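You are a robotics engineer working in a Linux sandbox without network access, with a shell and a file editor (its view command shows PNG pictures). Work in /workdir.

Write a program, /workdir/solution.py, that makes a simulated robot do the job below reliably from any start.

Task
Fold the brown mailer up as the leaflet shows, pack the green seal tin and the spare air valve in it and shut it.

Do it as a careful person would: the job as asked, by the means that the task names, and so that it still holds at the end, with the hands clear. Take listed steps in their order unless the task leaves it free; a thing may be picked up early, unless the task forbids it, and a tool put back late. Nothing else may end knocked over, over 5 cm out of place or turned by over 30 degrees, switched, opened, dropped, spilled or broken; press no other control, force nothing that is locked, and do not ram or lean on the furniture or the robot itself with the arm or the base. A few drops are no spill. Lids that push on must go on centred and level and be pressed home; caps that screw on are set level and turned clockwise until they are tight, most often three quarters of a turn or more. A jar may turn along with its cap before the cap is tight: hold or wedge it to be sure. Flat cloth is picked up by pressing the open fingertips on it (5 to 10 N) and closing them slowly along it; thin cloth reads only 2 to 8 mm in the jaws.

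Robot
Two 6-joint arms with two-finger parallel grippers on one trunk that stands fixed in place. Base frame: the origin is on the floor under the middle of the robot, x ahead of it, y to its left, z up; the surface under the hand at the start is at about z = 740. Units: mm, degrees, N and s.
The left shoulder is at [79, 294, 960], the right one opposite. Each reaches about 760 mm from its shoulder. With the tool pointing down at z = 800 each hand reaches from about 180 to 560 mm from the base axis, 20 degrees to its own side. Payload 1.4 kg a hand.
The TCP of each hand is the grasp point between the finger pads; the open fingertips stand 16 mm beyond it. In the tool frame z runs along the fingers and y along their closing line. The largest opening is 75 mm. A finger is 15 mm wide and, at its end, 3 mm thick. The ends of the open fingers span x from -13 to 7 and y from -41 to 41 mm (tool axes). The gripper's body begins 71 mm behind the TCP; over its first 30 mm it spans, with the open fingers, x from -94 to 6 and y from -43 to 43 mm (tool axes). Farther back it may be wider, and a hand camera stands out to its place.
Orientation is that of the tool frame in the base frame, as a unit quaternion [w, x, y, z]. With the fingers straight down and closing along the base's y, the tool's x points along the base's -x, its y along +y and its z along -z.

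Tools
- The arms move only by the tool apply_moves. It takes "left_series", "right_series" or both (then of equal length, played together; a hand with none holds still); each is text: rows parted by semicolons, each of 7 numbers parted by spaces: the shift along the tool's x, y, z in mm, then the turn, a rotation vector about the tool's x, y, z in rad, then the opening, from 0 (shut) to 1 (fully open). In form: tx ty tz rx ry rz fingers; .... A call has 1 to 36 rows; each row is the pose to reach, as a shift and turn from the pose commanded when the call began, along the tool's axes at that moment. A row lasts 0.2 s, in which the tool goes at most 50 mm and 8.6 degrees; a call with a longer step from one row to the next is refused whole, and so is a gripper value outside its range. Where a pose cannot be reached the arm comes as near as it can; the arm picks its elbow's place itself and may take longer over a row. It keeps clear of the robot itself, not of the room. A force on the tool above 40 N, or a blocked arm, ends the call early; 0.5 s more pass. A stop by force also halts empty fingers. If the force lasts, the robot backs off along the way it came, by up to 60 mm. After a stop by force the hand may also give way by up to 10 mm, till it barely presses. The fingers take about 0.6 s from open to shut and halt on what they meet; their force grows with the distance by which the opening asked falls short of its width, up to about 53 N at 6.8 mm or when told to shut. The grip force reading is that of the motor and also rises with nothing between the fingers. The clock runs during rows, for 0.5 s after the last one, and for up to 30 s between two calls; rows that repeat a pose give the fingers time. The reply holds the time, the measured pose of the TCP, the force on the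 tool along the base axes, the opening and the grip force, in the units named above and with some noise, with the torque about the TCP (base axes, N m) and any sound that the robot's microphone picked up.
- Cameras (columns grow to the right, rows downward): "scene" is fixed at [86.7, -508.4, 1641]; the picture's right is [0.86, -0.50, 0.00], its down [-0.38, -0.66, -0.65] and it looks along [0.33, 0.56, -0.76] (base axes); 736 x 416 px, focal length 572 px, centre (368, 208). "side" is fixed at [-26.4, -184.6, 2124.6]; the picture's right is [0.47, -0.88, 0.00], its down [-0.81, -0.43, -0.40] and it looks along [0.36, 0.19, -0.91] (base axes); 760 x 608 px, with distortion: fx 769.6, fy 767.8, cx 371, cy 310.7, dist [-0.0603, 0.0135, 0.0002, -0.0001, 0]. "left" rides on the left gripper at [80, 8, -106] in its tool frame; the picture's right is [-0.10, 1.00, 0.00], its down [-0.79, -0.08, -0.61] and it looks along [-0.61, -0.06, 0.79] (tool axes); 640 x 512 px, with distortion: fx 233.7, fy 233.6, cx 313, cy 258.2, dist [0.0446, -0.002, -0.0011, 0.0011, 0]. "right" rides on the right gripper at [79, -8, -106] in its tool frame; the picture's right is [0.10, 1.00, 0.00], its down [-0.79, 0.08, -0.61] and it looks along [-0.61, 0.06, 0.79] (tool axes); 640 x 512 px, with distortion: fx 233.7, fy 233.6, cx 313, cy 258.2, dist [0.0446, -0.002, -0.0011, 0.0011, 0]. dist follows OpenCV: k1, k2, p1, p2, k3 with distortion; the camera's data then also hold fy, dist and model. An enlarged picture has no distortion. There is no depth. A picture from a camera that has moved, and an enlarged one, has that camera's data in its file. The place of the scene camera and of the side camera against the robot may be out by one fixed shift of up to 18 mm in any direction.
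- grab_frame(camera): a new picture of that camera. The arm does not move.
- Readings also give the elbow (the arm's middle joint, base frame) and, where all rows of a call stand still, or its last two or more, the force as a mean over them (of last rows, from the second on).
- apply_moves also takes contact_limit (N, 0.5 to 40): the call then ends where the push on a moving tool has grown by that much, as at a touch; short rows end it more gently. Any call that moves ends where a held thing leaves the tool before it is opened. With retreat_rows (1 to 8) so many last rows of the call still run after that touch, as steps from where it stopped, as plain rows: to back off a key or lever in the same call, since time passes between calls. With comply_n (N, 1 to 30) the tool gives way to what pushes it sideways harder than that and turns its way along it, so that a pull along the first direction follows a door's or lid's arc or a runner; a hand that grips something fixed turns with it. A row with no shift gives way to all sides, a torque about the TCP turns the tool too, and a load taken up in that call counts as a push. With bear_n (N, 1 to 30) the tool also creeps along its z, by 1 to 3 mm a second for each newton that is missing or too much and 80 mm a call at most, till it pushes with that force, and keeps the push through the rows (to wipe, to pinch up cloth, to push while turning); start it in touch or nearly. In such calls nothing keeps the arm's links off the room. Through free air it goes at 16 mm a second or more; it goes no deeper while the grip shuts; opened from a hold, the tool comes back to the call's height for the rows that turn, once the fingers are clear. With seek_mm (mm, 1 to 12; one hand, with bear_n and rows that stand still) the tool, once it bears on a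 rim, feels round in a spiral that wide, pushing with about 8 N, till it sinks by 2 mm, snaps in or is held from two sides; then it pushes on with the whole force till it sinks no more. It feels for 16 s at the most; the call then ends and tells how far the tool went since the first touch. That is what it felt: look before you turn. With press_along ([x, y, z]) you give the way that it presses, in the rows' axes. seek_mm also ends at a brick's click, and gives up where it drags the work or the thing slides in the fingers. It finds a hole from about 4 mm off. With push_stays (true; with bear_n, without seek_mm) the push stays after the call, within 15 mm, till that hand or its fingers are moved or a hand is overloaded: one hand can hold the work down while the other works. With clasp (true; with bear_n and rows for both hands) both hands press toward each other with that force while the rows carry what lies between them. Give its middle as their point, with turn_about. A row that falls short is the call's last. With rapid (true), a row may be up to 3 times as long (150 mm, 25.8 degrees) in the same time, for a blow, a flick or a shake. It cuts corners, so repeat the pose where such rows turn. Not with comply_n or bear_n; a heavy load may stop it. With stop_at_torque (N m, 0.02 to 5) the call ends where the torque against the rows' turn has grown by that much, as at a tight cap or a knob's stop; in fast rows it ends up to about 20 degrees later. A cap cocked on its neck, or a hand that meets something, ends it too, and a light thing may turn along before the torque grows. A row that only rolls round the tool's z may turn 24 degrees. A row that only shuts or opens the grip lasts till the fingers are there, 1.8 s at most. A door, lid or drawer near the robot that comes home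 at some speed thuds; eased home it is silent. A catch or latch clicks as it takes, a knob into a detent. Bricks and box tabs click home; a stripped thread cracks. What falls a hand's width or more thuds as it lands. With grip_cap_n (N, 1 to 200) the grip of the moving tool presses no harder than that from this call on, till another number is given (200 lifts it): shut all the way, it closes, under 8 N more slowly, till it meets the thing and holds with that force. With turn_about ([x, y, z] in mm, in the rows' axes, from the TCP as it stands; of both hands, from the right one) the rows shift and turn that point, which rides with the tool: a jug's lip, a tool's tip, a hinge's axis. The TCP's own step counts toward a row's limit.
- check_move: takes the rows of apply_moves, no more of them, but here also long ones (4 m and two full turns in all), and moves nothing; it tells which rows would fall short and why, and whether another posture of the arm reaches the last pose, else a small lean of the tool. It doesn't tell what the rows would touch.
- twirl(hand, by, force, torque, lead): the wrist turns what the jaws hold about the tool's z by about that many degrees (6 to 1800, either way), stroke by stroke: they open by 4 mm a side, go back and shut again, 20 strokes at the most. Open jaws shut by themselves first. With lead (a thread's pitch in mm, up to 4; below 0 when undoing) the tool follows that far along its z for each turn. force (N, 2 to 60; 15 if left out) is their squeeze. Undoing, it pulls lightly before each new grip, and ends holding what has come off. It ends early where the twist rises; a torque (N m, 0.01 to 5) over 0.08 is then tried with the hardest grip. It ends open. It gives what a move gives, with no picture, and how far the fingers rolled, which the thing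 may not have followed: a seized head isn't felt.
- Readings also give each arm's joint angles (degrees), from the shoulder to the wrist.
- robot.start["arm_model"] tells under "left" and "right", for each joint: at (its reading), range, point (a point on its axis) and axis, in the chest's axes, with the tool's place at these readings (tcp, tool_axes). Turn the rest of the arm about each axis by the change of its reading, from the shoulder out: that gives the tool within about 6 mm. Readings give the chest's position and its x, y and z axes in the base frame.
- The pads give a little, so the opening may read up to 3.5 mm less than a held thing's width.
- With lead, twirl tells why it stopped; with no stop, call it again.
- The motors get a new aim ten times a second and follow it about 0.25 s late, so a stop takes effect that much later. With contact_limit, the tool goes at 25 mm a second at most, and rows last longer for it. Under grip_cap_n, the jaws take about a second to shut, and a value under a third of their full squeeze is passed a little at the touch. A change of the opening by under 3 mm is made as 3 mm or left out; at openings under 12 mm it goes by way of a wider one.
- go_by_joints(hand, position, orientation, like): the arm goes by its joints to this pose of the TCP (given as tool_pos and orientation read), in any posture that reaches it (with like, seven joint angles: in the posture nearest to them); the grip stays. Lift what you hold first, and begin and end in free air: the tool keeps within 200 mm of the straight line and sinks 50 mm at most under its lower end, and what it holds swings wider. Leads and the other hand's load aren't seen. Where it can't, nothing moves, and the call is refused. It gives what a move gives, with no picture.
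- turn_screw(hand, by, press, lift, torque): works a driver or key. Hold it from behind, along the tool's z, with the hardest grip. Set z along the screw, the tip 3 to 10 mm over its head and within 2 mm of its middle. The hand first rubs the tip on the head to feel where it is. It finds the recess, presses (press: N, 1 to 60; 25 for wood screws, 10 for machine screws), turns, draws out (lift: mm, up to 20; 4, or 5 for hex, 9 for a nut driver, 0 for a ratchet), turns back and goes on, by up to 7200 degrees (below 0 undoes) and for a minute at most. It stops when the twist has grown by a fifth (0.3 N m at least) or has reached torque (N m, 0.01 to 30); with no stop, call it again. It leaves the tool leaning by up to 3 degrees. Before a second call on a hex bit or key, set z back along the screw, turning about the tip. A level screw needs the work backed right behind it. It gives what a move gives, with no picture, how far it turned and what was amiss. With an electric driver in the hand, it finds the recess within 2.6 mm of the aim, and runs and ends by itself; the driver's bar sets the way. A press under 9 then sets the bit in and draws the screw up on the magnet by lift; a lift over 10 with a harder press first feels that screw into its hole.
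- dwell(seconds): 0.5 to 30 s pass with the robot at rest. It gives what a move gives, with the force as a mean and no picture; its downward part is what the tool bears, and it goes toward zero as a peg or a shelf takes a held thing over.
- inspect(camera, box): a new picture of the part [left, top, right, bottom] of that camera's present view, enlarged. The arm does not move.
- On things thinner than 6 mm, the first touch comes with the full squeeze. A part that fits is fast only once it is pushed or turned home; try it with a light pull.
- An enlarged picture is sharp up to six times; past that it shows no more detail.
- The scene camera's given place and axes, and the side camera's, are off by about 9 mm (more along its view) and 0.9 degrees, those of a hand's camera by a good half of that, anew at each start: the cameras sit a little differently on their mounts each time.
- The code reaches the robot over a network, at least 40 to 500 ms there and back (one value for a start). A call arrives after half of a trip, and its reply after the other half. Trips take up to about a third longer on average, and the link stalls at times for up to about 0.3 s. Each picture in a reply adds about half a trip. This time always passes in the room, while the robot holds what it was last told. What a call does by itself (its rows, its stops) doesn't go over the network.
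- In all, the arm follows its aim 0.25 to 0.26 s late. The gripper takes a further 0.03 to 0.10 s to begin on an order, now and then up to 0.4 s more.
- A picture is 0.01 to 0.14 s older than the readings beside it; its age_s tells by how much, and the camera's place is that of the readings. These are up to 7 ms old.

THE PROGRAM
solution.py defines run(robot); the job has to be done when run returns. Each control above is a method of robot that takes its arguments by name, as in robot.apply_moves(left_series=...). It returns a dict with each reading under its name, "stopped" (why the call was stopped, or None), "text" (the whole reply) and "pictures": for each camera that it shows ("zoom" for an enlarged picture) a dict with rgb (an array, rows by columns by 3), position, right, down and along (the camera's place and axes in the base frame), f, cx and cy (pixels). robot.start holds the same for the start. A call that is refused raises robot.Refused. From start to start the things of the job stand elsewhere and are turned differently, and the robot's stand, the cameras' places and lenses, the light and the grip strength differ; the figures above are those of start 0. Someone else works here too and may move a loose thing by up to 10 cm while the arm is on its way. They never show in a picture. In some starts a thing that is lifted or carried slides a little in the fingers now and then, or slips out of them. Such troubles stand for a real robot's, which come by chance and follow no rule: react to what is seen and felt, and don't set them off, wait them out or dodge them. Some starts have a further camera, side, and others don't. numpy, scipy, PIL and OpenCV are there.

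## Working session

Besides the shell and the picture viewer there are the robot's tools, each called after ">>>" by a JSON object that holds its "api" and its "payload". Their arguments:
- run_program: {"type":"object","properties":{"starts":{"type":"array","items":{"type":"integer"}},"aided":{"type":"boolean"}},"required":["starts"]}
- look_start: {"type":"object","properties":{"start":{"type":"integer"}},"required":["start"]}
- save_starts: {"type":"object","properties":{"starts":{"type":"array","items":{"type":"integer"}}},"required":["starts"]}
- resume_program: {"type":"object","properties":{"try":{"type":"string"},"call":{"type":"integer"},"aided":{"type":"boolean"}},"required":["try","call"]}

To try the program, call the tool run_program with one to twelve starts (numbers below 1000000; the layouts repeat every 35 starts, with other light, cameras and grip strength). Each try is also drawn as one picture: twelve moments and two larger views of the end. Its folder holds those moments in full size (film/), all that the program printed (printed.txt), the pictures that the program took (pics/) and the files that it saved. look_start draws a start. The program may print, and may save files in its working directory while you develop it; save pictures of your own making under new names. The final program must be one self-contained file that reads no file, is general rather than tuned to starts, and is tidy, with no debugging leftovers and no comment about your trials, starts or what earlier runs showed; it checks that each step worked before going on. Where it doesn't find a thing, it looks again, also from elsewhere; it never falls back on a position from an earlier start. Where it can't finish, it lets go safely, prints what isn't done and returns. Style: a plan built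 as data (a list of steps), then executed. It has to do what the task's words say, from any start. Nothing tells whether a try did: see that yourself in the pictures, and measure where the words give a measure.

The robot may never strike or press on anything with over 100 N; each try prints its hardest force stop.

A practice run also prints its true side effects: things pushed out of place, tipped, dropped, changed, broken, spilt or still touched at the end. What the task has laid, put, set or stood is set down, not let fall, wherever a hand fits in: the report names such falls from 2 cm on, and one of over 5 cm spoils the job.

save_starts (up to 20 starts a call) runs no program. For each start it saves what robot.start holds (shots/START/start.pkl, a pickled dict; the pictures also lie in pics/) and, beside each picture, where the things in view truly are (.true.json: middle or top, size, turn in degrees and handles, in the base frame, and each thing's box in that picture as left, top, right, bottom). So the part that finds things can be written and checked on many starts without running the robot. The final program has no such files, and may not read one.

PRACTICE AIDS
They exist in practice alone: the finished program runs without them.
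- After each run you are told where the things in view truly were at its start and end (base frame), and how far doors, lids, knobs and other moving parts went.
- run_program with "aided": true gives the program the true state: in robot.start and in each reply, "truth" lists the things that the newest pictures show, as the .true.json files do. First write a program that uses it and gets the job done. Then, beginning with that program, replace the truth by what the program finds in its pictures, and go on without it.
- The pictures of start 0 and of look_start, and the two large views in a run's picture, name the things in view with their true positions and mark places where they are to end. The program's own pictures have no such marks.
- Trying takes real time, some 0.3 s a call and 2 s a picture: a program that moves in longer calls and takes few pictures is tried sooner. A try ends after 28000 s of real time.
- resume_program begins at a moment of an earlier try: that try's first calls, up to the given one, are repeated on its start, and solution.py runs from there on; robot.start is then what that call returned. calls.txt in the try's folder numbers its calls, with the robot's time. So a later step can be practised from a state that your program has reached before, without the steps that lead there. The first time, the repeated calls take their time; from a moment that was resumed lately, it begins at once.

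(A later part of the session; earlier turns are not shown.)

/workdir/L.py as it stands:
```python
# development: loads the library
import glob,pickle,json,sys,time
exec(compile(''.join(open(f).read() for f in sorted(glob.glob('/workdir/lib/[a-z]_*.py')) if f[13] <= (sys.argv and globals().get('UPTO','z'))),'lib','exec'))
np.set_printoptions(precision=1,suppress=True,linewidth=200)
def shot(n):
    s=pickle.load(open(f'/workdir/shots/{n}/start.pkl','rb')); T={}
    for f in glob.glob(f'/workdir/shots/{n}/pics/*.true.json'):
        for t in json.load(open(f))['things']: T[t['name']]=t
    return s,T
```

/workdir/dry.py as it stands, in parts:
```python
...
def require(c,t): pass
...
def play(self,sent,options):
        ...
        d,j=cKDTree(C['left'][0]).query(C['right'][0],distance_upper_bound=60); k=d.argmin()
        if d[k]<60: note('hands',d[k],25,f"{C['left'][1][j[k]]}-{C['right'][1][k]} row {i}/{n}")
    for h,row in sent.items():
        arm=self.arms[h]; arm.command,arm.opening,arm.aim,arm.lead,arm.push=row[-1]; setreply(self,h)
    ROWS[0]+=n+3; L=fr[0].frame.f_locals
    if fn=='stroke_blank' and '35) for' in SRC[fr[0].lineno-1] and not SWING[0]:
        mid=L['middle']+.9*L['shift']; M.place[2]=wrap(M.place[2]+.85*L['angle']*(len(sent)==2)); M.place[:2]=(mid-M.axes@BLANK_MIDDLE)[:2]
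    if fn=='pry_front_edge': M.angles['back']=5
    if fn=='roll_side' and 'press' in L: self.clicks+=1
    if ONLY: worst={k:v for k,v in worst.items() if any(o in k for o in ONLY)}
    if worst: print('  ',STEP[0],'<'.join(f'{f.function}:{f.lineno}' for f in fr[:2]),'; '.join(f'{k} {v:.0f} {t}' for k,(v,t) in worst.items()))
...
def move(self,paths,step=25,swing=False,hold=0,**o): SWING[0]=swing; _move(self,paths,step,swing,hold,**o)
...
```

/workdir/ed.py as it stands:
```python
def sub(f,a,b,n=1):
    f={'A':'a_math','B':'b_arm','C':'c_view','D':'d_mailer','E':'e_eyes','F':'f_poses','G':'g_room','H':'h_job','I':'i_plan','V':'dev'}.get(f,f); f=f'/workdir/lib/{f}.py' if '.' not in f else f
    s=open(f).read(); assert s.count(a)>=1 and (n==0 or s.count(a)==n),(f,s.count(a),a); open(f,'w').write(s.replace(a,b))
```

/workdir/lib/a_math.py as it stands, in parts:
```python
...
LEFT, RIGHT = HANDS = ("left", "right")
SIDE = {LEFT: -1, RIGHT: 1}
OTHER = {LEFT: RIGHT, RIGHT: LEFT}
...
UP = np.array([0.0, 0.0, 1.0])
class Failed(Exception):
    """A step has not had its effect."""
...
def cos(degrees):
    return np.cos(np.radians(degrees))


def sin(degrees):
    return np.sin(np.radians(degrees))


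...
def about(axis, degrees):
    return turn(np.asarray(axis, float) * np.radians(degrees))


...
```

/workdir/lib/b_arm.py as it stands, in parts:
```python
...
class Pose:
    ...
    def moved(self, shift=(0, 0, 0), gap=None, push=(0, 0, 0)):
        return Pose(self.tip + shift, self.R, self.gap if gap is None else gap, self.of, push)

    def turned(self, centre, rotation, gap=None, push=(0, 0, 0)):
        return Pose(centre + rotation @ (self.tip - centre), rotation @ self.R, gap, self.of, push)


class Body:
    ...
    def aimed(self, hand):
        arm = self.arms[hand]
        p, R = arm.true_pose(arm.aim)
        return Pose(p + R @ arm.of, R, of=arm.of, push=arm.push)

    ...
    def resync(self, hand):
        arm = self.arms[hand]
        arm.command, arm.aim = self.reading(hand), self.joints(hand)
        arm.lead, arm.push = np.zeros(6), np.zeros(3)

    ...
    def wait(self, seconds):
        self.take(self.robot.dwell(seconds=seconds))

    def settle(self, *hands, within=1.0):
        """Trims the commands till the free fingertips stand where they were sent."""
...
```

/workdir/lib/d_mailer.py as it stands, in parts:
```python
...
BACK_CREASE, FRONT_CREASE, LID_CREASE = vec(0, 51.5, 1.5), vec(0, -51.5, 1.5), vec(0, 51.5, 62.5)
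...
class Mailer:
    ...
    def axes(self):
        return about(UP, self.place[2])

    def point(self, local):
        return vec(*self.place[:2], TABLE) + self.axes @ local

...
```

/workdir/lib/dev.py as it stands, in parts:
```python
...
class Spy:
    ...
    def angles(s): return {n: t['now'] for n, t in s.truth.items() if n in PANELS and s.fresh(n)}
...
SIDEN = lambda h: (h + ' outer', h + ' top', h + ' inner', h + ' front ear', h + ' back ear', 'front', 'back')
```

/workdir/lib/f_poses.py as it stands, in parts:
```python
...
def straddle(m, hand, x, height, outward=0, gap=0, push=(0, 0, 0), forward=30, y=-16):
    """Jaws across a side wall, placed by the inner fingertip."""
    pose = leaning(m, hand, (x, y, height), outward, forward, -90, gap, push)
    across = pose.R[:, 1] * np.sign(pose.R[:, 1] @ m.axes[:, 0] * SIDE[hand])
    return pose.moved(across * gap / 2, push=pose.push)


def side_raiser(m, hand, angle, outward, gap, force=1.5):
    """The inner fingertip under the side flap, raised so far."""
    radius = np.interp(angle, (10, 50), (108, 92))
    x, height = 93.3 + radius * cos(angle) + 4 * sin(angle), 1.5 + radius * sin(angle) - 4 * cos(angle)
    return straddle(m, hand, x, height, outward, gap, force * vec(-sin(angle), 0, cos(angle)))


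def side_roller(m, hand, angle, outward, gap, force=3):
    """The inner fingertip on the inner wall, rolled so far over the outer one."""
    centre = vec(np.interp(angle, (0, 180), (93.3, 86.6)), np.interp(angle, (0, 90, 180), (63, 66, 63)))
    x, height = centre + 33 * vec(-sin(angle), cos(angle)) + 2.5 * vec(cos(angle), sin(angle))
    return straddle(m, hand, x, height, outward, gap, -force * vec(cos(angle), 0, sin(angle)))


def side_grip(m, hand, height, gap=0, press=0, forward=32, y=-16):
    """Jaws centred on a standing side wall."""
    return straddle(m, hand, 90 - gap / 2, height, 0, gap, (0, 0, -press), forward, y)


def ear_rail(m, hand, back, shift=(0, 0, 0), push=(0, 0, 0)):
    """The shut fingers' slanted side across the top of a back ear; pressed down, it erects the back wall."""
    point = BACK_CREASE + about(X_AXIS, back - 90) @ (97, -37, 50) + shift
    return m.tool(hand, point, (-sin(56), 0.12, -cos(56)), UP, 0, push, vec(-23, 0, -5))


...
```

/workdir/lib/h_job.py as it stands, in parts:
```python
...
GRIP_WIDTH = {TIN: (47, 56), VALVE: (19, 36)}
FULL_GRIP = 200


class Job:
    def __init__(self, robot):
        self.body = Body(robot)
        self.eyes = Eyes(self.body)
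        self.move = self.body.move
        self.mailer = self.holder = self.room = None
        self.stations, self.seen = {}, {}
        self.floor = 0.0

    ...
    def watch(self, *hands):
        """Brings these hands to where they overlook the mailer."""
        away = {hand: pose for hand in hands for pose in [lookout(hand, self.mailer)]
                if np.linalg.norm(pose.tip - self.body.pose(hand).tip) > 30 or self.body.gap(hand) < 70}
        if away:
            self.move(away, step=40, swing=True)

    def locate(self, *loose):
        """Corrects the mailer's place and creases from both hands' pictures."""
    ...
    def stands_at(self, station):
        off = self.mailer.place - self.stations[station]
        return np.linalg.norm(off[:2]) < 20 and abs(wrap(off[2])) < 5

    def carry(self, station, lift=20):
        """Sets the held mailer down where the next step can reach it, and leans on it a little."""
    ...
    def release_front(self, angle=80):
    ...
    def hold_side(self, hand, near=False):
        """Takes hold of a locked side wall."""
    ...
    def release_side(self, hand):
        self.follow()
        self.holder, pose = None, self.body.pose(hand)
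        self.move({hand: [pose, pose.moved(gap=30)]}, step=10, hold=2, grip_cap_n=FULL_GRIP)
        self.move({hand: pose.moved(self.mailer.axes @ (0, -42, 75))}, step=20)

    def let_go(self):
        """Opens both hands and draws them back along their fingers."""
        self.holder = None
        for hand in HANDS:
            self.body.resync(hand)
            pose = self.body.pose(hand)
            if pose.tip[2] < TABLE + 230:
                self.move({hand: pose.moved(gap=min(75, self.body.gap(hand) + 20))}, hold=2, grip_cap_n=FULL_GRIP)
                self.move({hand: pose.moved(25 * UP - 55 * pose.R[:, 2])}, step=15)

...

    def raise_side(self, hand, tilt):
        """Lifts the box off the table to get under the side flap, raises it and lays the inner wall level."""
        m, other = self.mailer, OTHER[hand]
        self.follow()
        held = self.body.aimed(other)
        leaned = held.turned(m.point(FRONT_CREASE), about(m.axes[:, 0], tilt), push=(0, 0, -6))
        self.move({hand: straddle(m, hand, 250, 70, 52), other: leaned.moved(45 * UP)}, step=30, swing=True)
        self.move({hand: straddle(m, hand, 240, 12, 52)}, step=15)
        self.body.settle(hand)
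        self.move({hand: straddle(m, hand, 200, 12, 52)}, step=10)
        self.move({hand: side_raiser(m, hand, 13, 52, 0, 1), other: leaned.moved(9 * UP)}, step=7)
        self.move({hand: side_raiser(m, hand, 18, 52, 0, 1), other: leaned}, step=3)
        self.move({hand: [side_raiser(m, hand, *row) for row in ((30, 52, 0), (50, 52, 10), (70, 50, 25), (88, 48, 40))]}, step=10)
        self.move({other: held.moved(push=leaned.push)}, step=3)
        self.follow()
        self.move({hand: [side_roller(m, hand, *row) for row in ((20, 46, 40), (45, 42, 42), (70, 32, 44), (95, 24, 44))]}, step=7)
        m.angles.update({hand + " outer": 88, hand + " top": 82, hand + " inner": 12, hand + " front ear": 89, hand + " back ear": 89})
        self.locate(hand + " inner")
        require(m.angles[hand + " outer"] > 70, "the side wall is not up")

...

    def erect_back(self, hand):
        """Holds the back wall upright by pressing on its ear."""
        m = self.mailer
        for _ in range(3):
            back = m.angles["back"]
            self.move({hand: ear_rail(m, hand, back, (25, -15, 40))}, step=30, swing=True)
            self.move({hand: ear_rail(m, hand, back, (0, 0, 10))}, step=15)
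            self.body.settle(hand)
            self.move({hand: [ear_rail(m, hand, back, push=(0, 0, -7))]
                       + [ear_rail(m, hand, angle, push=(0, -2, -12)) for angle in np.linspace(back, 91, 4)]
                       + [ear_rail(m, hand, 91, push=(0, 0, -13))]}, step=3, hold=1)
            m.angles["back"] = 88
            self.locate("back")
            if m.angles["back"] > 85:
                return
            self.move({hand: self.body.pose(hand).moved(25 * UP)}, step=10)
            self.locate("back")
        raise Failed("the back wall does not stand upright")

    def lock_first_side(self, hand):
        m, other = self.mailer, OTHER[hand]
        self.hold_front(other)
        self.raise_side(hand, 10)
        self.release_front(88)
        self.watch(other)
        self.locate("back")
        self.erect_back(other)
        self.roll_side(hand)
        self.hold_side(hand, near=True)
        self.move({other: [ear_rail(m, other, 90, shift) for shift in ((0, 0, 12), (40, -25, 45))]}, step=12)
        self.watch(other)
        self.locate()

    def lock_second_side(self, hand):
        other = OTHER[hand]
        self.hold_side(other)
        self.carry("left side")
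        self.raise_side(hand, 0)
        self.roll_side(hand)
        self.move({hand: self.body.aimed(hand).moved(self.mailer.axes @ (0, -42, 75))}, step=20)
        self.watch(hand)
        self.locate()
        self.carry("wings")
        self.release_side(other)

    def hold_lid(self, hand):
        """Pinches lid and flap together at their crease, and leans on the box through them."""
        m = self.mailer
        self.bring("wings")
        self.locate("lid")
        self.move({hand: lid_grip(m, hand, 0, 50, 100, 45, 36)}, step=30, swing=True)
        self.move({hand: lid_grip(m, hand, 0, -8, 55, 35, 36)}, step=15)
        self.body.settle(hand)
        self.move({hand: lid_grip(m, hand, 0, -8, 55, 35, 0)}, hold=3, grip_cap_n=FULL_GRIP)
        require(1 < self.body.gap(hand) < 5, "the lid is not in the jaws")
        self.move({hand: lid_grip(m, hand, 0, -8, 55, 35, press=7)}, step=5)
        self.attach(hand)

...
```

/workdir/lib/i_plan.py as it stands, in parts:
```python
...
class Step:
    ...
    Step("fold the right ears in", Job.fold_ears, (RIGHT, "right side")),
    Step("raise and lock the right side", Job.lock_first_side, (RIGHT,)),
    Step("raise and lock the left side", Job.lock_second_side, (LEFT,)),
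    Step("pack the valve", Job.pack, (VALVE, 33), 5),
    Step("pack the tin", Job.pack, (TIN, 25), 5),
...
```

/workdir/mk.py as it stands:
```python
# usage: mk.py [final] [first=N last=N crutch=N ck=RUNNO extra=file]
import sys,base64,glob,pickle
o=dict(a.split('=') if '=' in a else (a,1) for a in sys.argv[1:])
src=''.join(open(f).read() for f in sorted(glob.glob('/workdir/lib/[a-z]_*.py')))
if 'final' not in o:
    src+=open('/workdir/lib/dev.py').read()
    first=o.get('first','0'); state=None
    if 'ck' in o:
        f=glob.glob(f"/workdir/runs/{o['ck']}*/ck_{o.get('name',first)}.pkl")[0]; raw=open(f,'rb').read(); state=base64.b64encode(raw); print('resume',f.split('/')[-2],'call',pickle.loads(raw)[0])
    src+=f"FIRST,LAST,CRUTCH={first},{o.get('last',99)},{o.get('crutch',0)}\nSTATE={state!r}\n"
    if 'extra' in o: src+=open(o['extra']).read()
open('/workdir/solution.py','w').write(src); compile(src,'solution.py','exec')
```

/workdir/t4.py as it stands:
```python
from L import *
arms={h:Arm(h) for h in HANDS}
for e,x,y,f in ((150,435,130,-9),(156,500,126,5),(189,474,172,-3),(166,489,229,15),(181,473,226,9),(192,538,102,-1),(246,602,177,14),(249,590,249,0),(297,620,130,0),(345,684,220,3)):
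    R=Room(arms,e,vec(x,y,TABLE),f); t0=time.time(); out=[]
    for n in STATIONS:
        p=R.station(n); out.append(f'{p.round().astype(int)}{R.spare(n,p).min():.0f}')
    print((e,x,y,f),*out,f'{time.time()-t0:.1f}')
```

```bash
cd /workdir && cut -c1-210 runs/077_start17/log.txt | head -70
```

```text
 228  435 == 8 raise and lock the right side
 230  439    raise_side:1467: l [-24 -56  74] F[ 2  5 -3] g2 r [253 -14  69] F[-1 -4  3] g0 RO=2 RT=0 RI=-0 RFE=77 RBE=75 front=62 back=67
 232  442    raise_side:1468: l [-24 -55  74] F[ 2  5 -3] g2 r [242 -19  11] F[ 0 -3  4] g0 RO=2 RT=0 RI=-0 RFE=77 RBE=75 front=62 back=67
 238  448    raise_side:1470: l [-28 -55  72] F[-1  3 -2] g2 r [201 -16  13] F[ 4  3 -5] g0 RO=3 RT=0 RI=-0 RFE=77 RBE=75 front=64 back=67
 240  451    raise_side:1471: l [-25 -53  38] F[-2 -1  6] g2 r [199 -17  23] F[ 3  4 -5] g0 RO=10 RT=8 RI=8 RFE=77 RBE=75 front=81 back=67
 242  453    raise_side:1472: l [-22 -53  31] F[-6 -2 20] g2 r [193 -19  32] F[ 3  3 -5] g0 RO=13 RT=10 RI=9 RFE=77 RBE=75 front=80 back=67
 244  456    raise_side:1473: l [-22 -53  31] F[-6 -2 19] g2 r [110 -19  83] F[ 0  0 -4] g40 RO=84 RT=6 RI=6 RFE=88 RBE=86 front=80 back=67
 246  458    raise_side:1474: l [-18 -43  32] F[-2 -2 12] g2 r [111 -17  83] F[ 1  0 -5] g40 RO=86 RT=6 RI=5 RFE=89 RBE=88 front=90 back=67
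 248  461    raise_side:1476: l [-18 -54  32] F[-2 -2 12] g2 r [ 76 -19  56] F[ 3 -4  4] g43 RO=90 RT=47 RI=55 RFE=90 RBE=92 front=90 back=67
 250  461  loc raise_side:1478 [425  13 -91] err [-3.6  0.2  0.2] front=90 LFE=81 LBE=78 back=67 RFE=90 RBE=92 RO=90 RI=55(-44) RT=47(+32)  mis 0.01 0.4s BAD
 256  469  loc lock_first_side:1528 [425  13 -91] err [-3.7  0.7  0.9] front=84 LFE=81 LBE=78 back=67(+0) RFE=90 RBE=91 RO=90 RI=55 RT=48  mis 0.02 0.3s 
 259  477    erect_back:1508: l [-124   26   99] F[ 1 -5  3] g0 r [ 78 -18  55] F[ 1 -1  4] g43 RO=90 RT=49 RI=55 RFE=90 RBE=91 front=83 back=67
 261  479    erect_back:1509: l [-99  39  69] F[-1 -5  4] g0 r [ 78 -18  55] F[0 0 4] g43 RO=90 RT=49 RI=55 RFE=90 RBE=91 front=83 back=67
 267  488    erect_back:1511: l [-97   4  46] F[0 1 8] g0 r [ 78 -18  54] F[0 1 3] g43 RO=90 RT=50 RI=55 RFE=89 RBE=90 front=83 back=92
 269  488  loc erect_back:1515 [425  13 -91] err [-4.3 -0.2  0.6] front=83 LFE=81 LBE=82 back=92(-0) RFE=89 RBE=90 RO=90 RI=55 RT=50 RW=-3  mis 0.01 0.4s 
 271  492    roll_side:1488: l [-98   4  46] F[0 1 8] g0 r [ 79 -18  39] F[ 0 -2  5] g34 RO=90 RT=59 RI=78 RFE=90 RBE=90 front=83 back=92
 273  494    roll_side:1489: l [-98   4  46] F[0 0 9] g0 r [ 85 -10  30] F[ 4 -5  3] g21 RO=90 RT=60 RI=102 RFE=90 RBE=90 front=83 back=91
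 275  497    roll_side:1491: l [-98   4  46] F[1 0 8] g0 r [ 89 -10  29] F[0 1 5] g8 RO=90 RT=62 RI=118 RFE=90 RBE=90 front=83 back=91
 277  499    roll_side:1492: l [-98   4  46] F[0 0 8] g0 r [ 89 -10  29] F[ 5 -7  5] g9 RO=90 RT=62 RI=118 RFE=90 RBE=90 front=83 back=91
 279  502    roll_side:1495: l [-98   4  46] F[0 0 9] g0 r [ 90 -10  23] F[ 1 -3 18] g9 RO=90 RT=62 RI=117 RFE=90 RBE=90 front=83 back=91
 281  503    roll_side:1495: l [-98   4  46] F[-1  0  9] g0 r [ 91 -12  15] F[ 0 -1 20] g9 RO=90 RT=63 RI=117 RFE=90 RBE=90 front=83 back=91
 283  506    roll_side:1500: l [-98   4  45] F[ 0 -1  7] g0 r [ 87 -10  30] F[-1  0 -4] g19 RO=90 RT=56 RI=112 RFE=89 RBE=90 front=83 back=92
 285  508    roll_side:1491: l [-99   3  45] F[ 1 -1  9] g0 r [ 92 -11  30] F[-1  2  0] g8 RO=90 RT=59 RI=120 RFE=90 RBE=90 front=83 back=91
 287  510    roll_side:1492: l [-99   3  45] F[0 0 9] g0 r [ 92 -11  30] F[-6  6  0] g9 RO=90 RT=59 RI=120 RFE=90 RBE=90 front=83 back=91
 289  512    roll_side:1495: l [-99   3  45] F[0 0 8] g0 r [ 94 -13  20] F[-2  1 12] g9 RO=90 RT=60 RI=119 RFE=90 RBE=90 front=83 back=91
 291  515    roll_side:1495: l [-99   3  45] F[-1  0  8] g0 r [ 94 -15  14] F[ 1  0 18] g9 RO=90 RT=61 RI=118 RFE=90 RBE=90 front=83 back=91
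 293  517    roll_side:1500: l [-99   3  45] F[0 0 7] g0 r [ 88 -11  30] F[ 0  2 -5] g19 RO=90 RT=56 RI=111 RFE=89 RBE=90 front=83 back=92
 295  520    roll_side:1491: l [-99   2  45] F[1 0 8] g0 r [ 93 -12  30] F[-4  3  1] g8 RO=90 RT=60 RI=120 RFE=90 RBE=90 front=83 back=91
 297  522    roll_side:1492: l [-99   2  45] F[0 0 8] g0 r [ 93 -12  29] F[-4  5  0] g9 RO=90 RT=60 RI=120 RFE=90 RBE=90 front=83 back=91
 299  524    roll_side:1495: l [-99   3  45] F[ 0 -1  7] g0 r [ 94 -14  19] F[ 0  0 11] g9 RO=90 RT=60 RI=119 RFE=90 RBE=90 front=83 back=91
 301  526    roll_side:1495: l [-99   3  45] F[0 0 8] g0 r [ 96 -15  13] F[ 1 -1 18] g9 RO=90 RT=61 RI=118 RFE=90 RBE=90 front=83 back=91
 303  529    roll_side:1500: l [-99   2  44] F[0 0 7] g0 r [ 89 -12  28] F[-1  2 -4] g19 RO=90 RT=56 RI=112 RFE=89 RBE=90 front=82 back=92
 303  529 PRINT raise and lock the right side: the side wall's tab has not clicked
 311  543  loc hold_front:1095 [293  15 -80] err [ 98.1 -22.3 -29.3] front=76(-73) LFE=70(+9) LBE=67(+15) RFE=77(+13) RBE=75(+14) RO=52(+36) RI=71(-20) RT=35(+9) tilt 72 mis 0.32 0.4s BAD
 311  543 PRINT raise and lock the right side: the mailer does not look as it should
 318  553  loc hold_front:1095 [293  15 -80] err [104.7 -22.7 -24.4] front=76(-93) LFE=70(+9) LBE=67(+15) RFE=77(+12) RBE=75(+14) RO=52(+40) RI=71(-17) RT=35(+12) tilt 72 mis 0.34 0.4s BAD
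 318  553 PRINT raise and lock the right side: the mailer does not look as it should
 322  561 PRINT NOT DONE 8 raise and lock the right side
```

```bash
cd /workdir && python3 - <<'E'
from ed import sub
s=open('lib/h_job.py').read(); a=s.index('    def raise_side(self, hand, tilt):'); b=s.index('    def erect_back(self, hand):')
s=s[:a]+'''    def lift_side(self, hand, station):
        """Lifts the box off the table to get under a side flap, and creases the flap so that it stays half up."""
        m, other = self.mailer, OTHER[hand]
        tilt = 0 if self.locked else 10
        (self.hold_side if self.locked else self.hold_front)(other)
        if not self.stands_at(station):
            self.carry(station)
        held = self.body.aimed(other).turned(m.point(FRONT_CREASE), about(m.axes[:, 0], tilt), push=(0, 0, -6))
        self.move({hand: straddle(m, hand, 250, 70, 52), other: held.moved(45 * UP)}, step=30, swing=True)
        self.move({hand: straddle(m, hand, 240, 12, 52)}, step=15)
        self.body.settle(hand)
        self.move({hand: straddle(m, hand, 200, 12, 52)}, step=10)
        self.move({hand: side_raiser(m, hand, 13, 52, 0, 1), other: held.moved(9 * UP)}, step=7)
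        self.move({hand: side_raiser(m, hand, 18, 52, 0, 1), other: held}, step=3)
        self.move({hand: [side_raiser(m, hand, *row) for row in SIDE_RAISING]}, step=10)
        self.move({hand: [side_raiser(m, hand, 60, 52, 10, 0), side_raiser(m, hand, 28, 52, 0, 0)]}, step=15)
        m.angles.update({hand + " outer": 45, hand + " top": 3, hand + " inner": 3})
        if not self.locked:
            self.release_front(84)
        self.watch(*{hand, other} - {self.holder and self.holder[0]})
        self.locate(hand + " outer")
        require(m.angles[hand + " outer"] > 25, "the side flap does not stay up")

    def roll_side(self, hand):
        """Pushes the outer wall upright and rolls the inner wall over the ears and down."""
        m = self.mailer
        if m.angles[hand + " inner"] < 30:
            start = m.angles[hand + " outer"] - 16
            self.move({hand: side_raiser(m, hand, start, 52, 0, 0).moved(m.axes @ (SIDE[hand] * 55, 0, 35))}, step=30, swing=True)
            self.move({hand: side_raiser(m, hand, start, 52, 0, 0)}, step=15)
            self.move({hand: [side_raiser(m, hand, *row) for row in SIDE_RAISING if row[0] > start]}, step=10)
            self.move({hand: [side_roller(m, hand, *row) for row in SIDE_ROLLING[:4]]}, step=7)
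        else:
            self.move({hand: straddle(m, hand, 130, 105, 48, 70)}, step=30, swing=True)
            self.move({hand: [straddle(m, hand, x, height, 48, 70) for x, height in ((105, 80), (70, 78), (52, 86))]
                       + [side_roller(m, hand, *SIDE_ROLLING[3])]}, step=8)
        m.angles.update({hand + " outer": 89, hand + " top": 70, hand + " inner": 30, hand + " front ear": 89, hand + " back ear": 89})
        self.locate()
        self.move({hand: [side_roller(m, hand, *row) for row in SIDE_ROLLING[4:]]}, step=4)

    def click_side(self, hand):
        """Squeezes the inner wall against the outer one and strokes it down till its tab clicks."""
        m, clicks = self.mailer, self.body.clicks

        def grip(height, gap=0, press=0):
            return side_grip(m, hand, height, gap, press, 26, -6)

        self.move({hand: grip(28, 22)}, step=4)
        for squeeze in (12, 18, 25):
            self.move({hand: grip(28)}, step=3, hold=3, grip_cap_n=FULL_GRIP)
            self.move({hand: grip(28)}, step=3, hold=3, grip_cap_n=squeeze)
            for height, press in ((26, 10), (24, 18)):
                if self.body.clicks == clicks:
                    self.move({hand: grip(height, press=press)}, step=2, hold=1)
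            if self.body.clicks > clicks:
                self.move({hand: grip(30, 30)}, step=5, hold=2, grip_cap_n=FULL_GRIP)
                m.angles.update({hand + " outer": 90, hand + " top": 85, hand + " inner": 95, "front": 88, "back": 90})
                self.locked.append(hand)
                return
            self.move({hand: grip(28, 20)}, step=3, hold=2, grip_cap_n=FULL_GRIP)
        self.move({hand: [side_roller(m, hand, *row[:3], 0) for row in SIDE_ROLLING[:2:-1]]
                   + [straddle(m, hand, 70, 90, 45, 70), straddle(m, hand, 130, 115, 48, 70)]}, step=7)
        m.angles.update({hand + " outer": 55, hand + " top": 45, hand + " inner": 65})
        raise Failed("the side wall's tab has not clicked")

'''+s[b:]
a=s.index('    def lock_first_side(self, hand):'); b=s.index('    def hold_lid(self, hand):')
s=s[:a]+'''    def lock_first_side(self, hand):
        m, other = self.mailer, OTHER[hand]
        if hand not in self.locked:
            self.watch(*HANDS)
            self.locate("back", hand + " outer")
            self.erect_back(other)
            self.roll_side(hand)
            self.click_side(hand)
            self.hold_side(hand, near=True)
            self.move({other: [ear_rail(m, other, 90, shift) for shift in ((0, -5, 12), (40, -30, 45))]}, step=12)
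        self.watch(other)
        self.locate()

    def lock_second_side(self, hand):
        other = OTHER[hand]
        self.hold_side(other)
        if hand not in self.locked:
            self.watch(hand)
            self.locate(hand + " outer")
            self.roll_side(hand)
            self.click_side(hand)
            self.move({hand: self.body.aimed(hand).moved(self.mailer.axes @ (0, -42, 75))}, step=20)
        self.carry("wings")
        self.release_side(other)

'''+s[b:]
open('lib/h_job.py','w').write(s)
sub('H','''FULL_GRIP = 200
''','''FULL_GRIP = 200
# Rows of the flap's angle, the fingers' outward lean, their opening and, if given, their push.
SIDE_RAISING = (30, 52, 0), (50, 52, 10), (70, 50, 25), (88, 48, 40)
SIDE_ROLLING = (20, 46, 40), (45, 42, 42), (70, 32, 44), (95, 24, 44), (112, 20, 42), (135, 14, 35, 2), (160, 6, 22, 1)
''')
sub('H','self.stations, self.seen = {}, {}','self.stations, self.seen, self.locked = {}, {}, []')
sub('H','''        self.holder = None
        for hand in HANDS:
            self.body.resync(hand)
''','''        hands, self.holder = sorted(HANDS, key=lambda hand: self.body.arms[hand].push[2], reverse=True), None
        for hand in hands:
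            self.body.resync(hand)
''')
sub('I','''    Step("raise and lock the right side", Job.lock_first_side, (RIGHT,)),
    Step("raise and lock the left side", Job.lock_second_side, (LEFT,)),
''','''    Step("raise the right side", Job.lift_side, (RIGHT, "right side")),
    Step("roll the right side in and lock it", Job.lock_first_side, (RIGHT,)),
    Step("raise the left side", Job.lift_side, (LEFT, "left side")),
    Step("roll the left side in and lock it", Job.lock_second_side, (LEFT,)),
''')
sub('dry.py',"if fn=='roll_side' and","if fn=='click_side' and") if False else None
s=open('dry.py').read().replace("fn=='roll_side' and","fn=='click_side' and"); open('dry.py','w').write(s)
E
cat > x/tr.py <<'E'
TRACE={'roll_side','click_side'}; TRACE_PIC='left'; TRACE_NAMES=(*SIDEN(RIGHT)[:3],*SIDEN(LEFT)[:3],'front')
E
python3 dry.py 8 12 17 8 2>&1 | cut -c1-190 | grep -v click_side; python3 mk.py crutch=1 ck=075_start17 first=8 extra=x/tr.py
```

```text
layout 17 edge 249.0 {'tin': (array([373., 213.]), -3.0), 'valve': (array([ 382., -257.]), 108.0)} (array([633., 244., 740.]), -6)
   8 watch:979<lift_side:1483 rswing -0 finger-right inner row 3/12
   9 erect_back:1537<lock_first_side:1553 ltable 11 carriage
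   9 roll_side:1494<lock_first_side:1554 rpanel -1 carriage-right inner
   9 lock_first_side:1557 llid 0 body-left wing row 0/7
   10 watch:979<lift_side:1483 lswing 0 finger-left inner row 5/12
   11 roll_side:1494<lock_second_side:1567 lpanel -1 carriage-left inner
   11 roll_side:1495<lock_second_side:1567 llid 8 carriage-flap row 6/9
   11 lock_second_side:1569 llid 3 finger-left wing row 0/5
   time 394
layout 8 edge 150.0 {'tin': (array([231., 227.]), -59.0), 'valve': (array([ 278., -334.]), -161.0)} (array([435., 130., 740.]), -9)
   8 watch:979<lift_side:1483 rswing 1 finger-right inner row 2/11
   9 erect_back:1537<lock_first_side:1553 ltable 11 carriage
   9 roll_side:1494<lock_first_side:1554 rpanel -1 carriage-right inner
   9 lock_first_side:1557 llid 0 body-left wing row 0/7
   9 watch:979<lock_first_side:1558 ltrunk 12 
   10 watch:979<lift_side:1483 lswing -1 finger-left inner row 2/13
   11 roll_side:1494<lock_second_side:1567 lpanel -1 carriage-left inner
   11 roll_side:1495<lock_second_side:1567 llid 8 carriage-flap row 6/9
   11 lock_second_side:1569 llid 3 finger-left wing row 0/5
   time 414
resume 075_start17 call 228
```

>>> {"api": "resume_program", "payload": {"try": "075_start17", "call": 228, "aided": true}}

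```text
start 17: the program ran to its end; ended at 513 s after 48 calls; force stops 1, the hardest at 44 N; side effects: parcel front is still touched; picture: runs/078_start17/film.png
truly, at the start (base frame, mm): brown mailer middle [478.0, 32.0, 741.0], turned -171.0 degrees; green seal tin middle [373.0, 213.0, 748.0], turned -3.0 degrees; brown mailer inside top [479.0, 28.0, 743.0], turned -171.0 degrees; spare air valve middle [382.0, -257.0, 749.0], turned 108.0 degrees; brown mailer right front ear middle [355.0, 95.0, 741.0], turned to -0.0 degrees (shut 90.0, open 0.0); brown mailer right lid wing middle [400.0, -144.0, 741.0], turned to 0.0 degrees (shut 90.0, open 0.0); brown mailer right back ear middle [379.0, -64.0, 741.0], turned to 0.0 degrees (shut 90.0, open 0.0); brown mailer front wall middle [466.0, 113.0, 741.0], turned to 0.0 degrees (shut 90.0, open 0.0); brown mailer right inner wall middle [290.0, 3.0, 741.0], turned to -0.0 degrees (shut 90.0, open 0.0); brown mailer right wall top middle [322.0, 8.0, 741.0], turned to -0.0 degrees (shut 90.0, open 0.0); brown mailer right outer wall middle [356.0, 13.0, 741.0], turned to -0.0 degrees (shut 90.0, open 0.0); brown mailer lid middle [503.0, -128.0, 741.0], turned to -0.0 degrees (shut 90.0, open 0.0); brown mailer back wall middle [491.0, -49.0, 741.0], turned to -0.0 degrees (shut 90.0, open 0.0); brown mailer tuck flap middle [515.0, -204.0, 741.0], turned to -0.0 degrees (shut 90.0, open 0.0); brown mailer left front ear middle [577.0, 129.0, 741.0], turned to -0.0 degrees (shut 90.0, open 0.0); brown mailer left outer wall middle [601.0, 51.0, 741.0], turned to -0.0 degrees (shut 90.0, open 0.0)
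truly, at the end (base frame, mm): brown mailer middle [475.0, -21.0, 798.0], turned -127.0 degrees; green seal tin middle [393.0, 300.0, 748.0], turned -5.0 degrees; brown mailer inside top [476.0, -22.0, 794.0], turned -127.0 degrees; spare air valve middle [378.0, -429.0, 749.0], turned 178.0 degrees; brown mailer front wall middle [504.0, -43.0, 843.0], turned to 92.7 degrees (shut 90.0, open 0.0); brown mailer left front ear middle [556.0, 34.0, 822.0], turned to 81.0 degrees (shut 90.0, open 0.0); brown mailer left back ear middle [551.0, 40.0, 766.0], turned to 77.7 degrees (shut 90.0, open 0.0); brown mailer left outer wall middle [549.0, 78.0, 798.0], turned to -0.9 degrees (shut 90.0, open 0.0); brown mailer back wall middle [494.0, -35.0, 744.0], turned to 92.7 degrees (shut 90.0, open 0.0); brown mailer left wall top middle [569.0, 105.0, 798.0], turned to -0.1 degrees (shut 90.0, open 0.0); brown mailer right front ear middle [445.0, -113.0, 821.0], turned to 87.4 degrees (shut 90.0, open 0.0); brown mailer lid middle [558.0, -84.0, 742.0], turned to 5.5 degrees (shut 90.0, open 0.0); brown mailer left lid wing middle [620.0, 0.0, 742.0], turned to 1.3 degrees (shut 90.0, open 0.0); brown mailer right back ear middle [439.0, -108.0, 767.0], turned to 87.4 degrees (shut 90.0, open 0.0); brown mailer left inner wall middle [588.0, 132.0, 798.0], turned to -0.1 degrees (shut 90.0, open 0.0); brown mailer right outer wall middle [416.0, -126.0, 796.0], turned to 32.4 degrees (shut 90.0, open 0.0)
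truly, parts that move: brown mailer right front ear turns from 90 (shut) to 0 (open) degrees: -0 at the start, -0 to 88.1 on the way, 87.4 at the end; brown mailer right lid wing turns from 90 (shut) to 0 (open) degrees: 0 at the start, 0 to 1.4 on the way, 1.4 at the end; brown mailer right back ear turns from 90 (shut) to 0 (open) degrees: 0 at the start, 0 to 87.4 on the way, 87.4 at the end; brown mailer front wall turns from 90 (shut) to 0 (open) degrees: 0 at the start, 0 to 92.8 on the way, 92.7 at the end; brown mailer right inner wall turns from 90 (shut) to 0 (open) degrees: -0 at the start, -0.1 to 8.9 on the way, 0.9 at the end; brown mailer right wall top turns from 90 (shut) to 0 (open) degrees: -0 at the start, -0 to 9.8 on the way, 0.8 at the end; brown mailer right outer wall turns from 90 (shut) to 0 (open) degrees: -0 at the start, -0 to 83.1 on the way, 32.4 at the end; brown mailer lid turns from 90 (shut) to 0 (open) degrees: -0 at the start, -0.9 to 19.9 on the way, 5.5 at the end
raise the right side: the mailer does not look as it should
raise the right side: the front wall is not in the jaws
raise the right side: stopped in row 1 (left hand): the force on the tool passed its limit at 44 N (the readings are from after the stop); the commanded pose is now the measured one
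NOT DONE 8 raise the right side
```

```bash
cd /workdir && cut -c1-200 runs/078_start17/log.txt | head -90
```

```text
 228  435 == 8 raise the right side
 231  438  loc carry:1079 [412  36 -97] err [-1.5  0.3  1.1] front=93 LFE=81 LBE=78 back=67 RFE=77 RBE=75  mis 0.01 0.3s 
 248  467  loc lift_side:1484 [ 429   67 -123] err [ 34.4 -59.7   1.1] front=79 LFE=81 LBE=78 RFE=77 RBE=75 RO=39(+58) tilt 70 mis 0.22 0.3s BAD
 248  467 PRINT raise the right side: the mailer does not look as it should
 255  476  loc hold_front:1098 [ 429   67 -123] err [ 39.8 -64.3   2.5] front=79(-6) LFE=81 LBE=78 RFE=77 RBE=75 RO=39 tilt 70 mis 0.09 0.4s BAD
 262  489 PRINT raise the right side: the front wall is not in the jaws
 269  499  loc hold_front:1098 [ 459   22 -128] err [ 51.9 -37.4   1.3] front=82(-12) LFE=81 LBE=78 RFE=77 RBE=75 RO=38(+15) tilt 73 mis 0.03 0.4s BAD
 269  499    LIMIT hold_front:1100 left joint 6 [-22.4  56.8  53.4  76.5 -41.7 115.2]
 270  504    LIMIT hold_front:1101 left joint 6 [-22.5  57.9  54.3  74.4 -41.7 115.1]
 272  507    STOP hold_front:1102 stopped in row 1 (left hand): the force on the tool passed its limit at 44 N (the readings are from after the 
 272  507 PRINT raise the right side: stopped in row 1 (left hand): the force on the tool passed its limit at 44 N (the readings are from after the stop); the commanded pose is now the measured one
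 272  507    LIMIT let_go:1150 left joint 6 [-22.7  58.9  57.6  57.5 -55.  120.9]
 273  508    SHORT let_go:1150 left hand out of reach, approached as far as the arm can: row 1 (row 1: joint 6 at its end (1 is at the shoulder); short by 35.0 mm and 8.0 degrees)
 273  508    LIMIT let_go:1151 left joint 6 [-17.3  60.6  41.7  80.1 -55.  130.8]
 274  509    SHORT let_go:1151 left hand out of reach, approached as far as the arm can: row 1 (row 1: joint 6 at its end (1 is at the shoulder); short by 17.0 mm and 1.0 degrees)
 276  513 PRINT NOT DONE 8 raise the right side
```

```bash
cd /workdir && python3 - <<'E'
from ed import sub
sub('H','''        self.move({hand: [side_raiser(m, hand, 60, 52, 10, 0), side_raiser(m, hand, 28, 52, 0, 0)]}, step=15)
        m.angles.update({hand + " outer": 45, hand + " top": 3, hand + " inner": 3})
''','''        self.body.wait(2)
        self.move({hand: [side_raiser(m, hand, 60, 52, 10, 0), side_raiser(m, hand, 35, 52, 0, 0), straddle(m, hand, 255, 70, 52)]}, step=15)
        self.move({hand: straddle(m, hand, 240, 150, 45, y=-80)}, step=30)
        m.angles.update({hand + " outer": 42, hand + " top": 1, hand + " inner": 1})
''')
sub('H','''            self.move({hand: side_raiser(m, hand, start, 52, 0, 0).moved(m.axes @ (SIDE[hand] * 55, 0, 35))}, step=30, swing=True)
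            self.move({hand: side_raiser(m, hand, start, 52, 0, 0)}, step=15)
''','''            self.move({hand: straddle(m, hand, 240, 150, 45, y=-80)}, step=35, swing=True)
            self.move({hand: [straddle(m, hand, 255, 65, 52), side_raiser(m, hand, start, 52, 0, 0)]}, step=18)
''')
E
python3 dry.py 8 12 17 8 2>&1 | cut -c1-190 | grep -v click_side; python3 t4.py | tail -12
```

```text
layout 17 edge 249.0 {'tin': (array([373., 213.]), -3.0), 'valve': (array([ 382., -257.]), 108.0)} (array([633., 244., 740.]), -6)
   8 lift_side:1481 rtrunk 15 
   9 erect_back:1539<lock_first_side:1555 ltable 11 carriage
   9 roll_side:1494<lock_first_side:1556 rtrunk 9 
   9 roll_side:1495<lock_first_side:1556 rtrunk 8 
   9 roll_side:1496<lock_first_side:1556 rpanel 0 carriage-right inner
   9 lock_first_side:1559 llid 0 body-left wing row 0/7
   11 roll_side:1496<lock_second_side:1569 lpanel 0 carriage-left inner
   11 roll_side:1497<lock_second_side:1569 llid 8 carriage-flap row 6/9
   11 lock_second_side:1571 llid 3 finger-left wing row 0/5
   time 405
layout 8 edge 150.0 {'tin': (array([231., 227.]), -59.0), 'valve': (array([ 278., -334.]), -161.0)} (array([435., 130., 740.]), -9)
   9 erect_back:1539<lock_first_side:1555 ltable 11 carriage
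   9 roll_side:1496<lock_first_side:1556 rpanel 0 carriage-right inner
   9 lock_first_side:1559 llid 0 body-left wing row 0/7
   9 watch:979<lock_first_side:1560 ltrunk 12 
   10 lift_side:1481 ltrunk 12 
   10 watch:979<lift_side:1485 ltrunk 14 
   11 roll_side:1494<lock_second_side:1569 ltrunk 12 
   11 roll_side:1495<lock_second_side:1569 ltrunk 11 
   11 roll_side:1496<lock_second_side:1569 lpanel 0 carriage-left inner
   11 roll_side:1497<lock_second_side:1569 llid 8 carriage-flap row 6/9
   11 lock_second_side:1571 llid 3 finger-left wing row 0/5
   time 424
(150, 435, 130, -9) [385 -58 189]39 [ 392 -260  -89]39 [355 124 -78]18 [ 414 -126  -83]40 [366  35 -79]39 [ 437  -24 -111]40 0.8
(156, 500, 126, 5) [410 -45 183]47 [ 406 -224  -89]39 [395  42 -94]31 [420 -90 -87]49 [383  25 -81]39 [ 437  -19 -110]40 0.7
(189, 474, 172, -3) [410 -45 183]47 [ 411 -205  -92]40 [384 111 -83]37 [420 -90 -87]40 [382  28 -81]40 [ 437  -17 -109]40 0.7
(166, 489, 229, 15) [410 -45 183]47 [ 415 -140  -90]53 [394  46 -93]31 [420 -90 -87]41 [368  28 -80]39 [ 437  -17 -109]40 0.7
(181, 473, 226, 9) [410 -45 183]47 [ 415 -140  -90]41 [389  86 -87]34 [417 -91 -86]40 [369  40 -78]39 [ 437  -17 -109]40 0.6
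(192, 538, 102, -1) [410 -45 183]47 [ 409 -231  -89]40 [421  16 -99]37 [420 -90 -87]58 [410  -5 -87]40 [ 437  -19 -110]40 0.7
(246, 602, 177, 14) [410 -45 183]47 [ 415 -140  -90]52 [416  36 -97]40 [420 -90 -87]58 [415  -5 -89]50 [ 437  -17 -109]40 0.5
(249, 590, 249, 0) [410 -45 183]47 [ 415 -140  -90]94 [416  36 -97]40 [420 -90 -87]58 [415  -5 -89]57 [ 437  -17 -109]40 0.5
(297, 620, 130, 0) [410 -45 183]47 [ 415 -140  -90]43 [416  36 -97]40 [420 -90 -87]58 [415  -5 -89]57 [ 437  -17 -109]40 0.5
(345, 684, 220, 3) [430 -35 183]40 [ 425 -140  -90]40 [425  35 -97]40 [425 -90 -87]40 [425  -5 -89]40 [ 437  -17 -109]40 0.6
```

```bash
cd /workdir && python3 - <<'E'
from ed import sub
sub('F','(-sin(56), 0.12, -cos(56)), UP, 0, push','(-sin(53), 0.05, -cos(53)), (0, -0.3, 1), 0, push')
sub('H','straddle(m, hand, 240, 150, 45, y=-80)','straddle(m, hand, 250, 160, 45, y=-35)',2)
E
python3 dry.py 8 12 17 8 2>&1 | cut -c1-190 | grep -v click_side; python3 t4.py | tail -12 | cut -c1-22,58-80
```

```text
layout 17 edge 249.0 {'tin': (array([373., 213.]), -3.0), 'valve': (array([ 382., -257.]), 108.0)} (array([633., 244., 740.]), -6)
   9 erect_back:1539<lock_first_side:1555 ltable 9 carriage
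   9 roll_side:1496<lock_first_side:1556 rpanel 0 carriage-right inner
   9 lock_first_side:1559 llid 2 body-left wing row 0/7
   11 roll_side:1496<lock_second_side:1569 lpanel 0 carriage-left inner
   11 roll_side:1497<lock_second_side:1569 llid 8 carriage-flap row 6/9
   11 lock_second_side:1571 llid 3 finger-left wing row 0/5
   time 402
layout 8 edge 150.0 {'tin': (array([231., 227.]), -59.0), 'valve': (array([ 278., -334.]), -161.0)} (array([435., 130., 740.]), -9)
   9 erect_back:1539<lock_first_side:1555 ltable 9 carriage
   9 roll_side:1496<lock_first_side:1556 rpanel 0 carriage-right inner
   9 lock_first_side:1559 llid 2 body-left wing row 0/7
   11 roll_side:1496<lock_second_side:1569 lpanel 0 carriage-left inner
   11 roll_side:1497<lock_second_side:1569 llid 8 carriage-flap row 6/9
   11 lock_second_side:1571 llid 3 finger-left wing row 0/5
   time 419
(150, 435, 130, -9) [372   8 -82]24 [ 414 -12
(156, 500, 126, 5) [411  -9 -86]39 [420 -90 -
(189, 474, 172, -3) [489  15 -83]39 [420 -90 
(166, 489, 229, 15) [414  -7 -90]40 [420 -90 
(181, 473, 226, 9) [412 -21 -89]40 [417 -91 -
(192, 538, 102, -1) [415  -5 -90]55 [420 -90 
(246, 602, 177, 14) [415  -5 -90]57 [420 -90 
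(249, 590, 249, 0) [415  -5 -90]57 [420 -90 -
(297, 620, 130, 0) [415  -5 -90]57 [420 -90 -
(345, 684, 220, 3) [435  -5 -90]40 [425 -90 -
```

```bash
cd /workdir && python3 mk.py crutch=1 ck=075_start17 first=8 extra=x/tr.py
```

```text
resume 075_start17 call 228
```

>>> {"api": "resume_program", "payload": {"try": "075_start17", "call": 228, "aided": true}}

```text
start 17: the program ran to its end; ended at 697 s after 176 calls; force stops 0; side effects: none; picture: runs/079_start17/film.png
truly, at the start (base frame, mm): brown mailer middle [478.0, 32.0, 741.0], turned -171.0 degrees; green seal tin middle [373.0, 213.0, 748.0], turned -3.0 degrees; brown mailer inside top [479.0, 28.0, 743.0], turned -171.0 degrees; spare air valve middle [382.0, -257.0, 749.0], turned 108.0 degrees; brown mailer right front ear middle [355.0, 95.0, 741.0], turned to -0.0 degrees (shut 90.0, open 0.0); brown mailer right lid wing middle [400.0, -144.0, 741.0], turned to 0.0 degrees (shut 90.0, open 0.0); brown mailer right back ear middle [379.0, -64.0, 741.0], turned to 0.0 degrees (shut 90.0, open 0.0); brown mailer front wall middle [466.0, 113.0, 741.0], turned to 0.0 degrees (shut 90.0, open 0.0); brown mailer right inner wall middle [290.0, 3.0, 741.0], turned to -0.0 degrees (shut 90.0, open 0.0); brown mailer right wall top middle [322.0, 8.0, 741.0], turned to -0.0 degrees (shut 90.0, open 0.0); brown mailer right outer wall middle [356.0, 13.0, 741.0], turned to -0.0 degrees (shut 90.0, open 0.0); brown mailer lid middle [503.0, -128.0, 741.0], turned to -0.0 degrees (shut 90.0, open 0.0); brown mailer back wall middle [491.0, -49.0, 741.0], turned to -0.0 degrees (shut 90.0, open 0.0); brown mailer tuck flap middle [515.0, -204.0, 741.0], turned to -0.0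 degrees (shut 90.0, open 0.0); brown mailer left front ear middle [577.0, 129.0, 741.0], turned to -0.0 degrees (shut 90.0, open 0.0); brown mailer left outer wall middle [601.0, 51.0, 741.0], turned to -0.0 degrees (shut 90.0, open 0.0)
truly, at the end (base frame, mm): brown mailer middle [451.0, 77.0, 741.0], turned -95.0 degrees; green seal tin middle [391.0, 305.0, 748.0], turned -3.0 degrees; brown mailer inside top [455.0, 77.0, 743.0], turned -95.0 degrees; spare air valve middle [378.0, -429.0, 749.0], turned 178.0 degrees; brown mailer left front ear middle [415.0, 180.0, 776.0], turned to 64.9 degrees (shut 90.0, open 0.0); brown mailer left lid wing middle [543.0, 173.0, 848.0], turned to 0.1 degrees (shut 90.0, open 0.0); brown mailer left back ear middle [500.0, 173.0, 775.0], turned to 62.5 degrees (shut 90.0, open 0.0); brown mailer left outer wall middle [462.0, 201.0, 743.0], turned to 2.4 degrees (shut 90.0, open 0.0); brown mailer left wall top middle [465.0, 234.0, 744.0], turned to -0.9 degrees (shut 90.0, open 0.0); brown mailer left inner wall middle [468.0, 267.0, 745.0], turned to -0.7 degrees (shut 90.0, open 0.0); brown mailer right wall top middle [439.0, -54.0, 793.0], turned to 27.8 degrees (shut 90.0, open 0.0); brown mailer right inner wall middle [441.0, -28.0, 807.0], turned to 78.3 degrees (shut 90.0, open 0.0); brown mailer lid middle [534.0, 70.0, 848.0], turned to -0.3 degrees (shut 90.0, open 0.0); brown mailer front wall middle [387.0, 83.0, 769.0], turned to 65.2 degrees (shut 90.0, open 0.0); brown mailer right front ear middle [398.0, -14.0, 777.0], turned to 76.7 degrees (shut 90.0, open 0.0); brown mailer back wall middle [511.0, 72.0, 771.0], turned to 73.5 degrees (shut 90.0, open 0.0)
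truly, parts that move: brown mailer right front ear turns from 90 (shut) to 0 (open) degrees: -0 at the start, -0 to 95.8 on the way, 76.7 at the end; brown mailer right lid wing turns from 90 (shut) to 0 (open) degrees: 0 at the start, -4 to 1.9 on the way, 1.9 at the end; brown mailer right back ear turns from 90 (shut) to 0 (open) degrees: 0 at the start, 0 to 90.3 on the way, 77.6 at the end; brown mailer front wall turns from 90 (shut) to 0 (open) degrees: 0 at the start, 0 to 92.3 on the way, 65.2 at the end; brown mailer right inner wall turns from 90 (shut) to 0 (open) degrees: -0 at the start, -14.4 to 132.2 on the way, 78.3 at the end; brown mailer right wall top turns from 90 (shut) to 0 (open) degrees: -0 at the start, -19.1 to 64.9 on the way, 27.8 at the end; brown mailer right outer wall turns from 90 (shut) to 0 (open) degrees: -0 at the start, -0 to 90.6 on the way, 51.7 at the end; brown mailer lid turns from 90 (shut) to 0 (open) degrees: -0 at the start, -2.7 to -0 on the way, -0.3 at the end
roll the right side in and lock it: the mailer does not look as it should
roll the right side in and lock it: the side wall's tab has not clicked
roll the right side in and lock it: the side wall's tab has not clicked
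NOT DONE 9 roll the right side in and lock it
```

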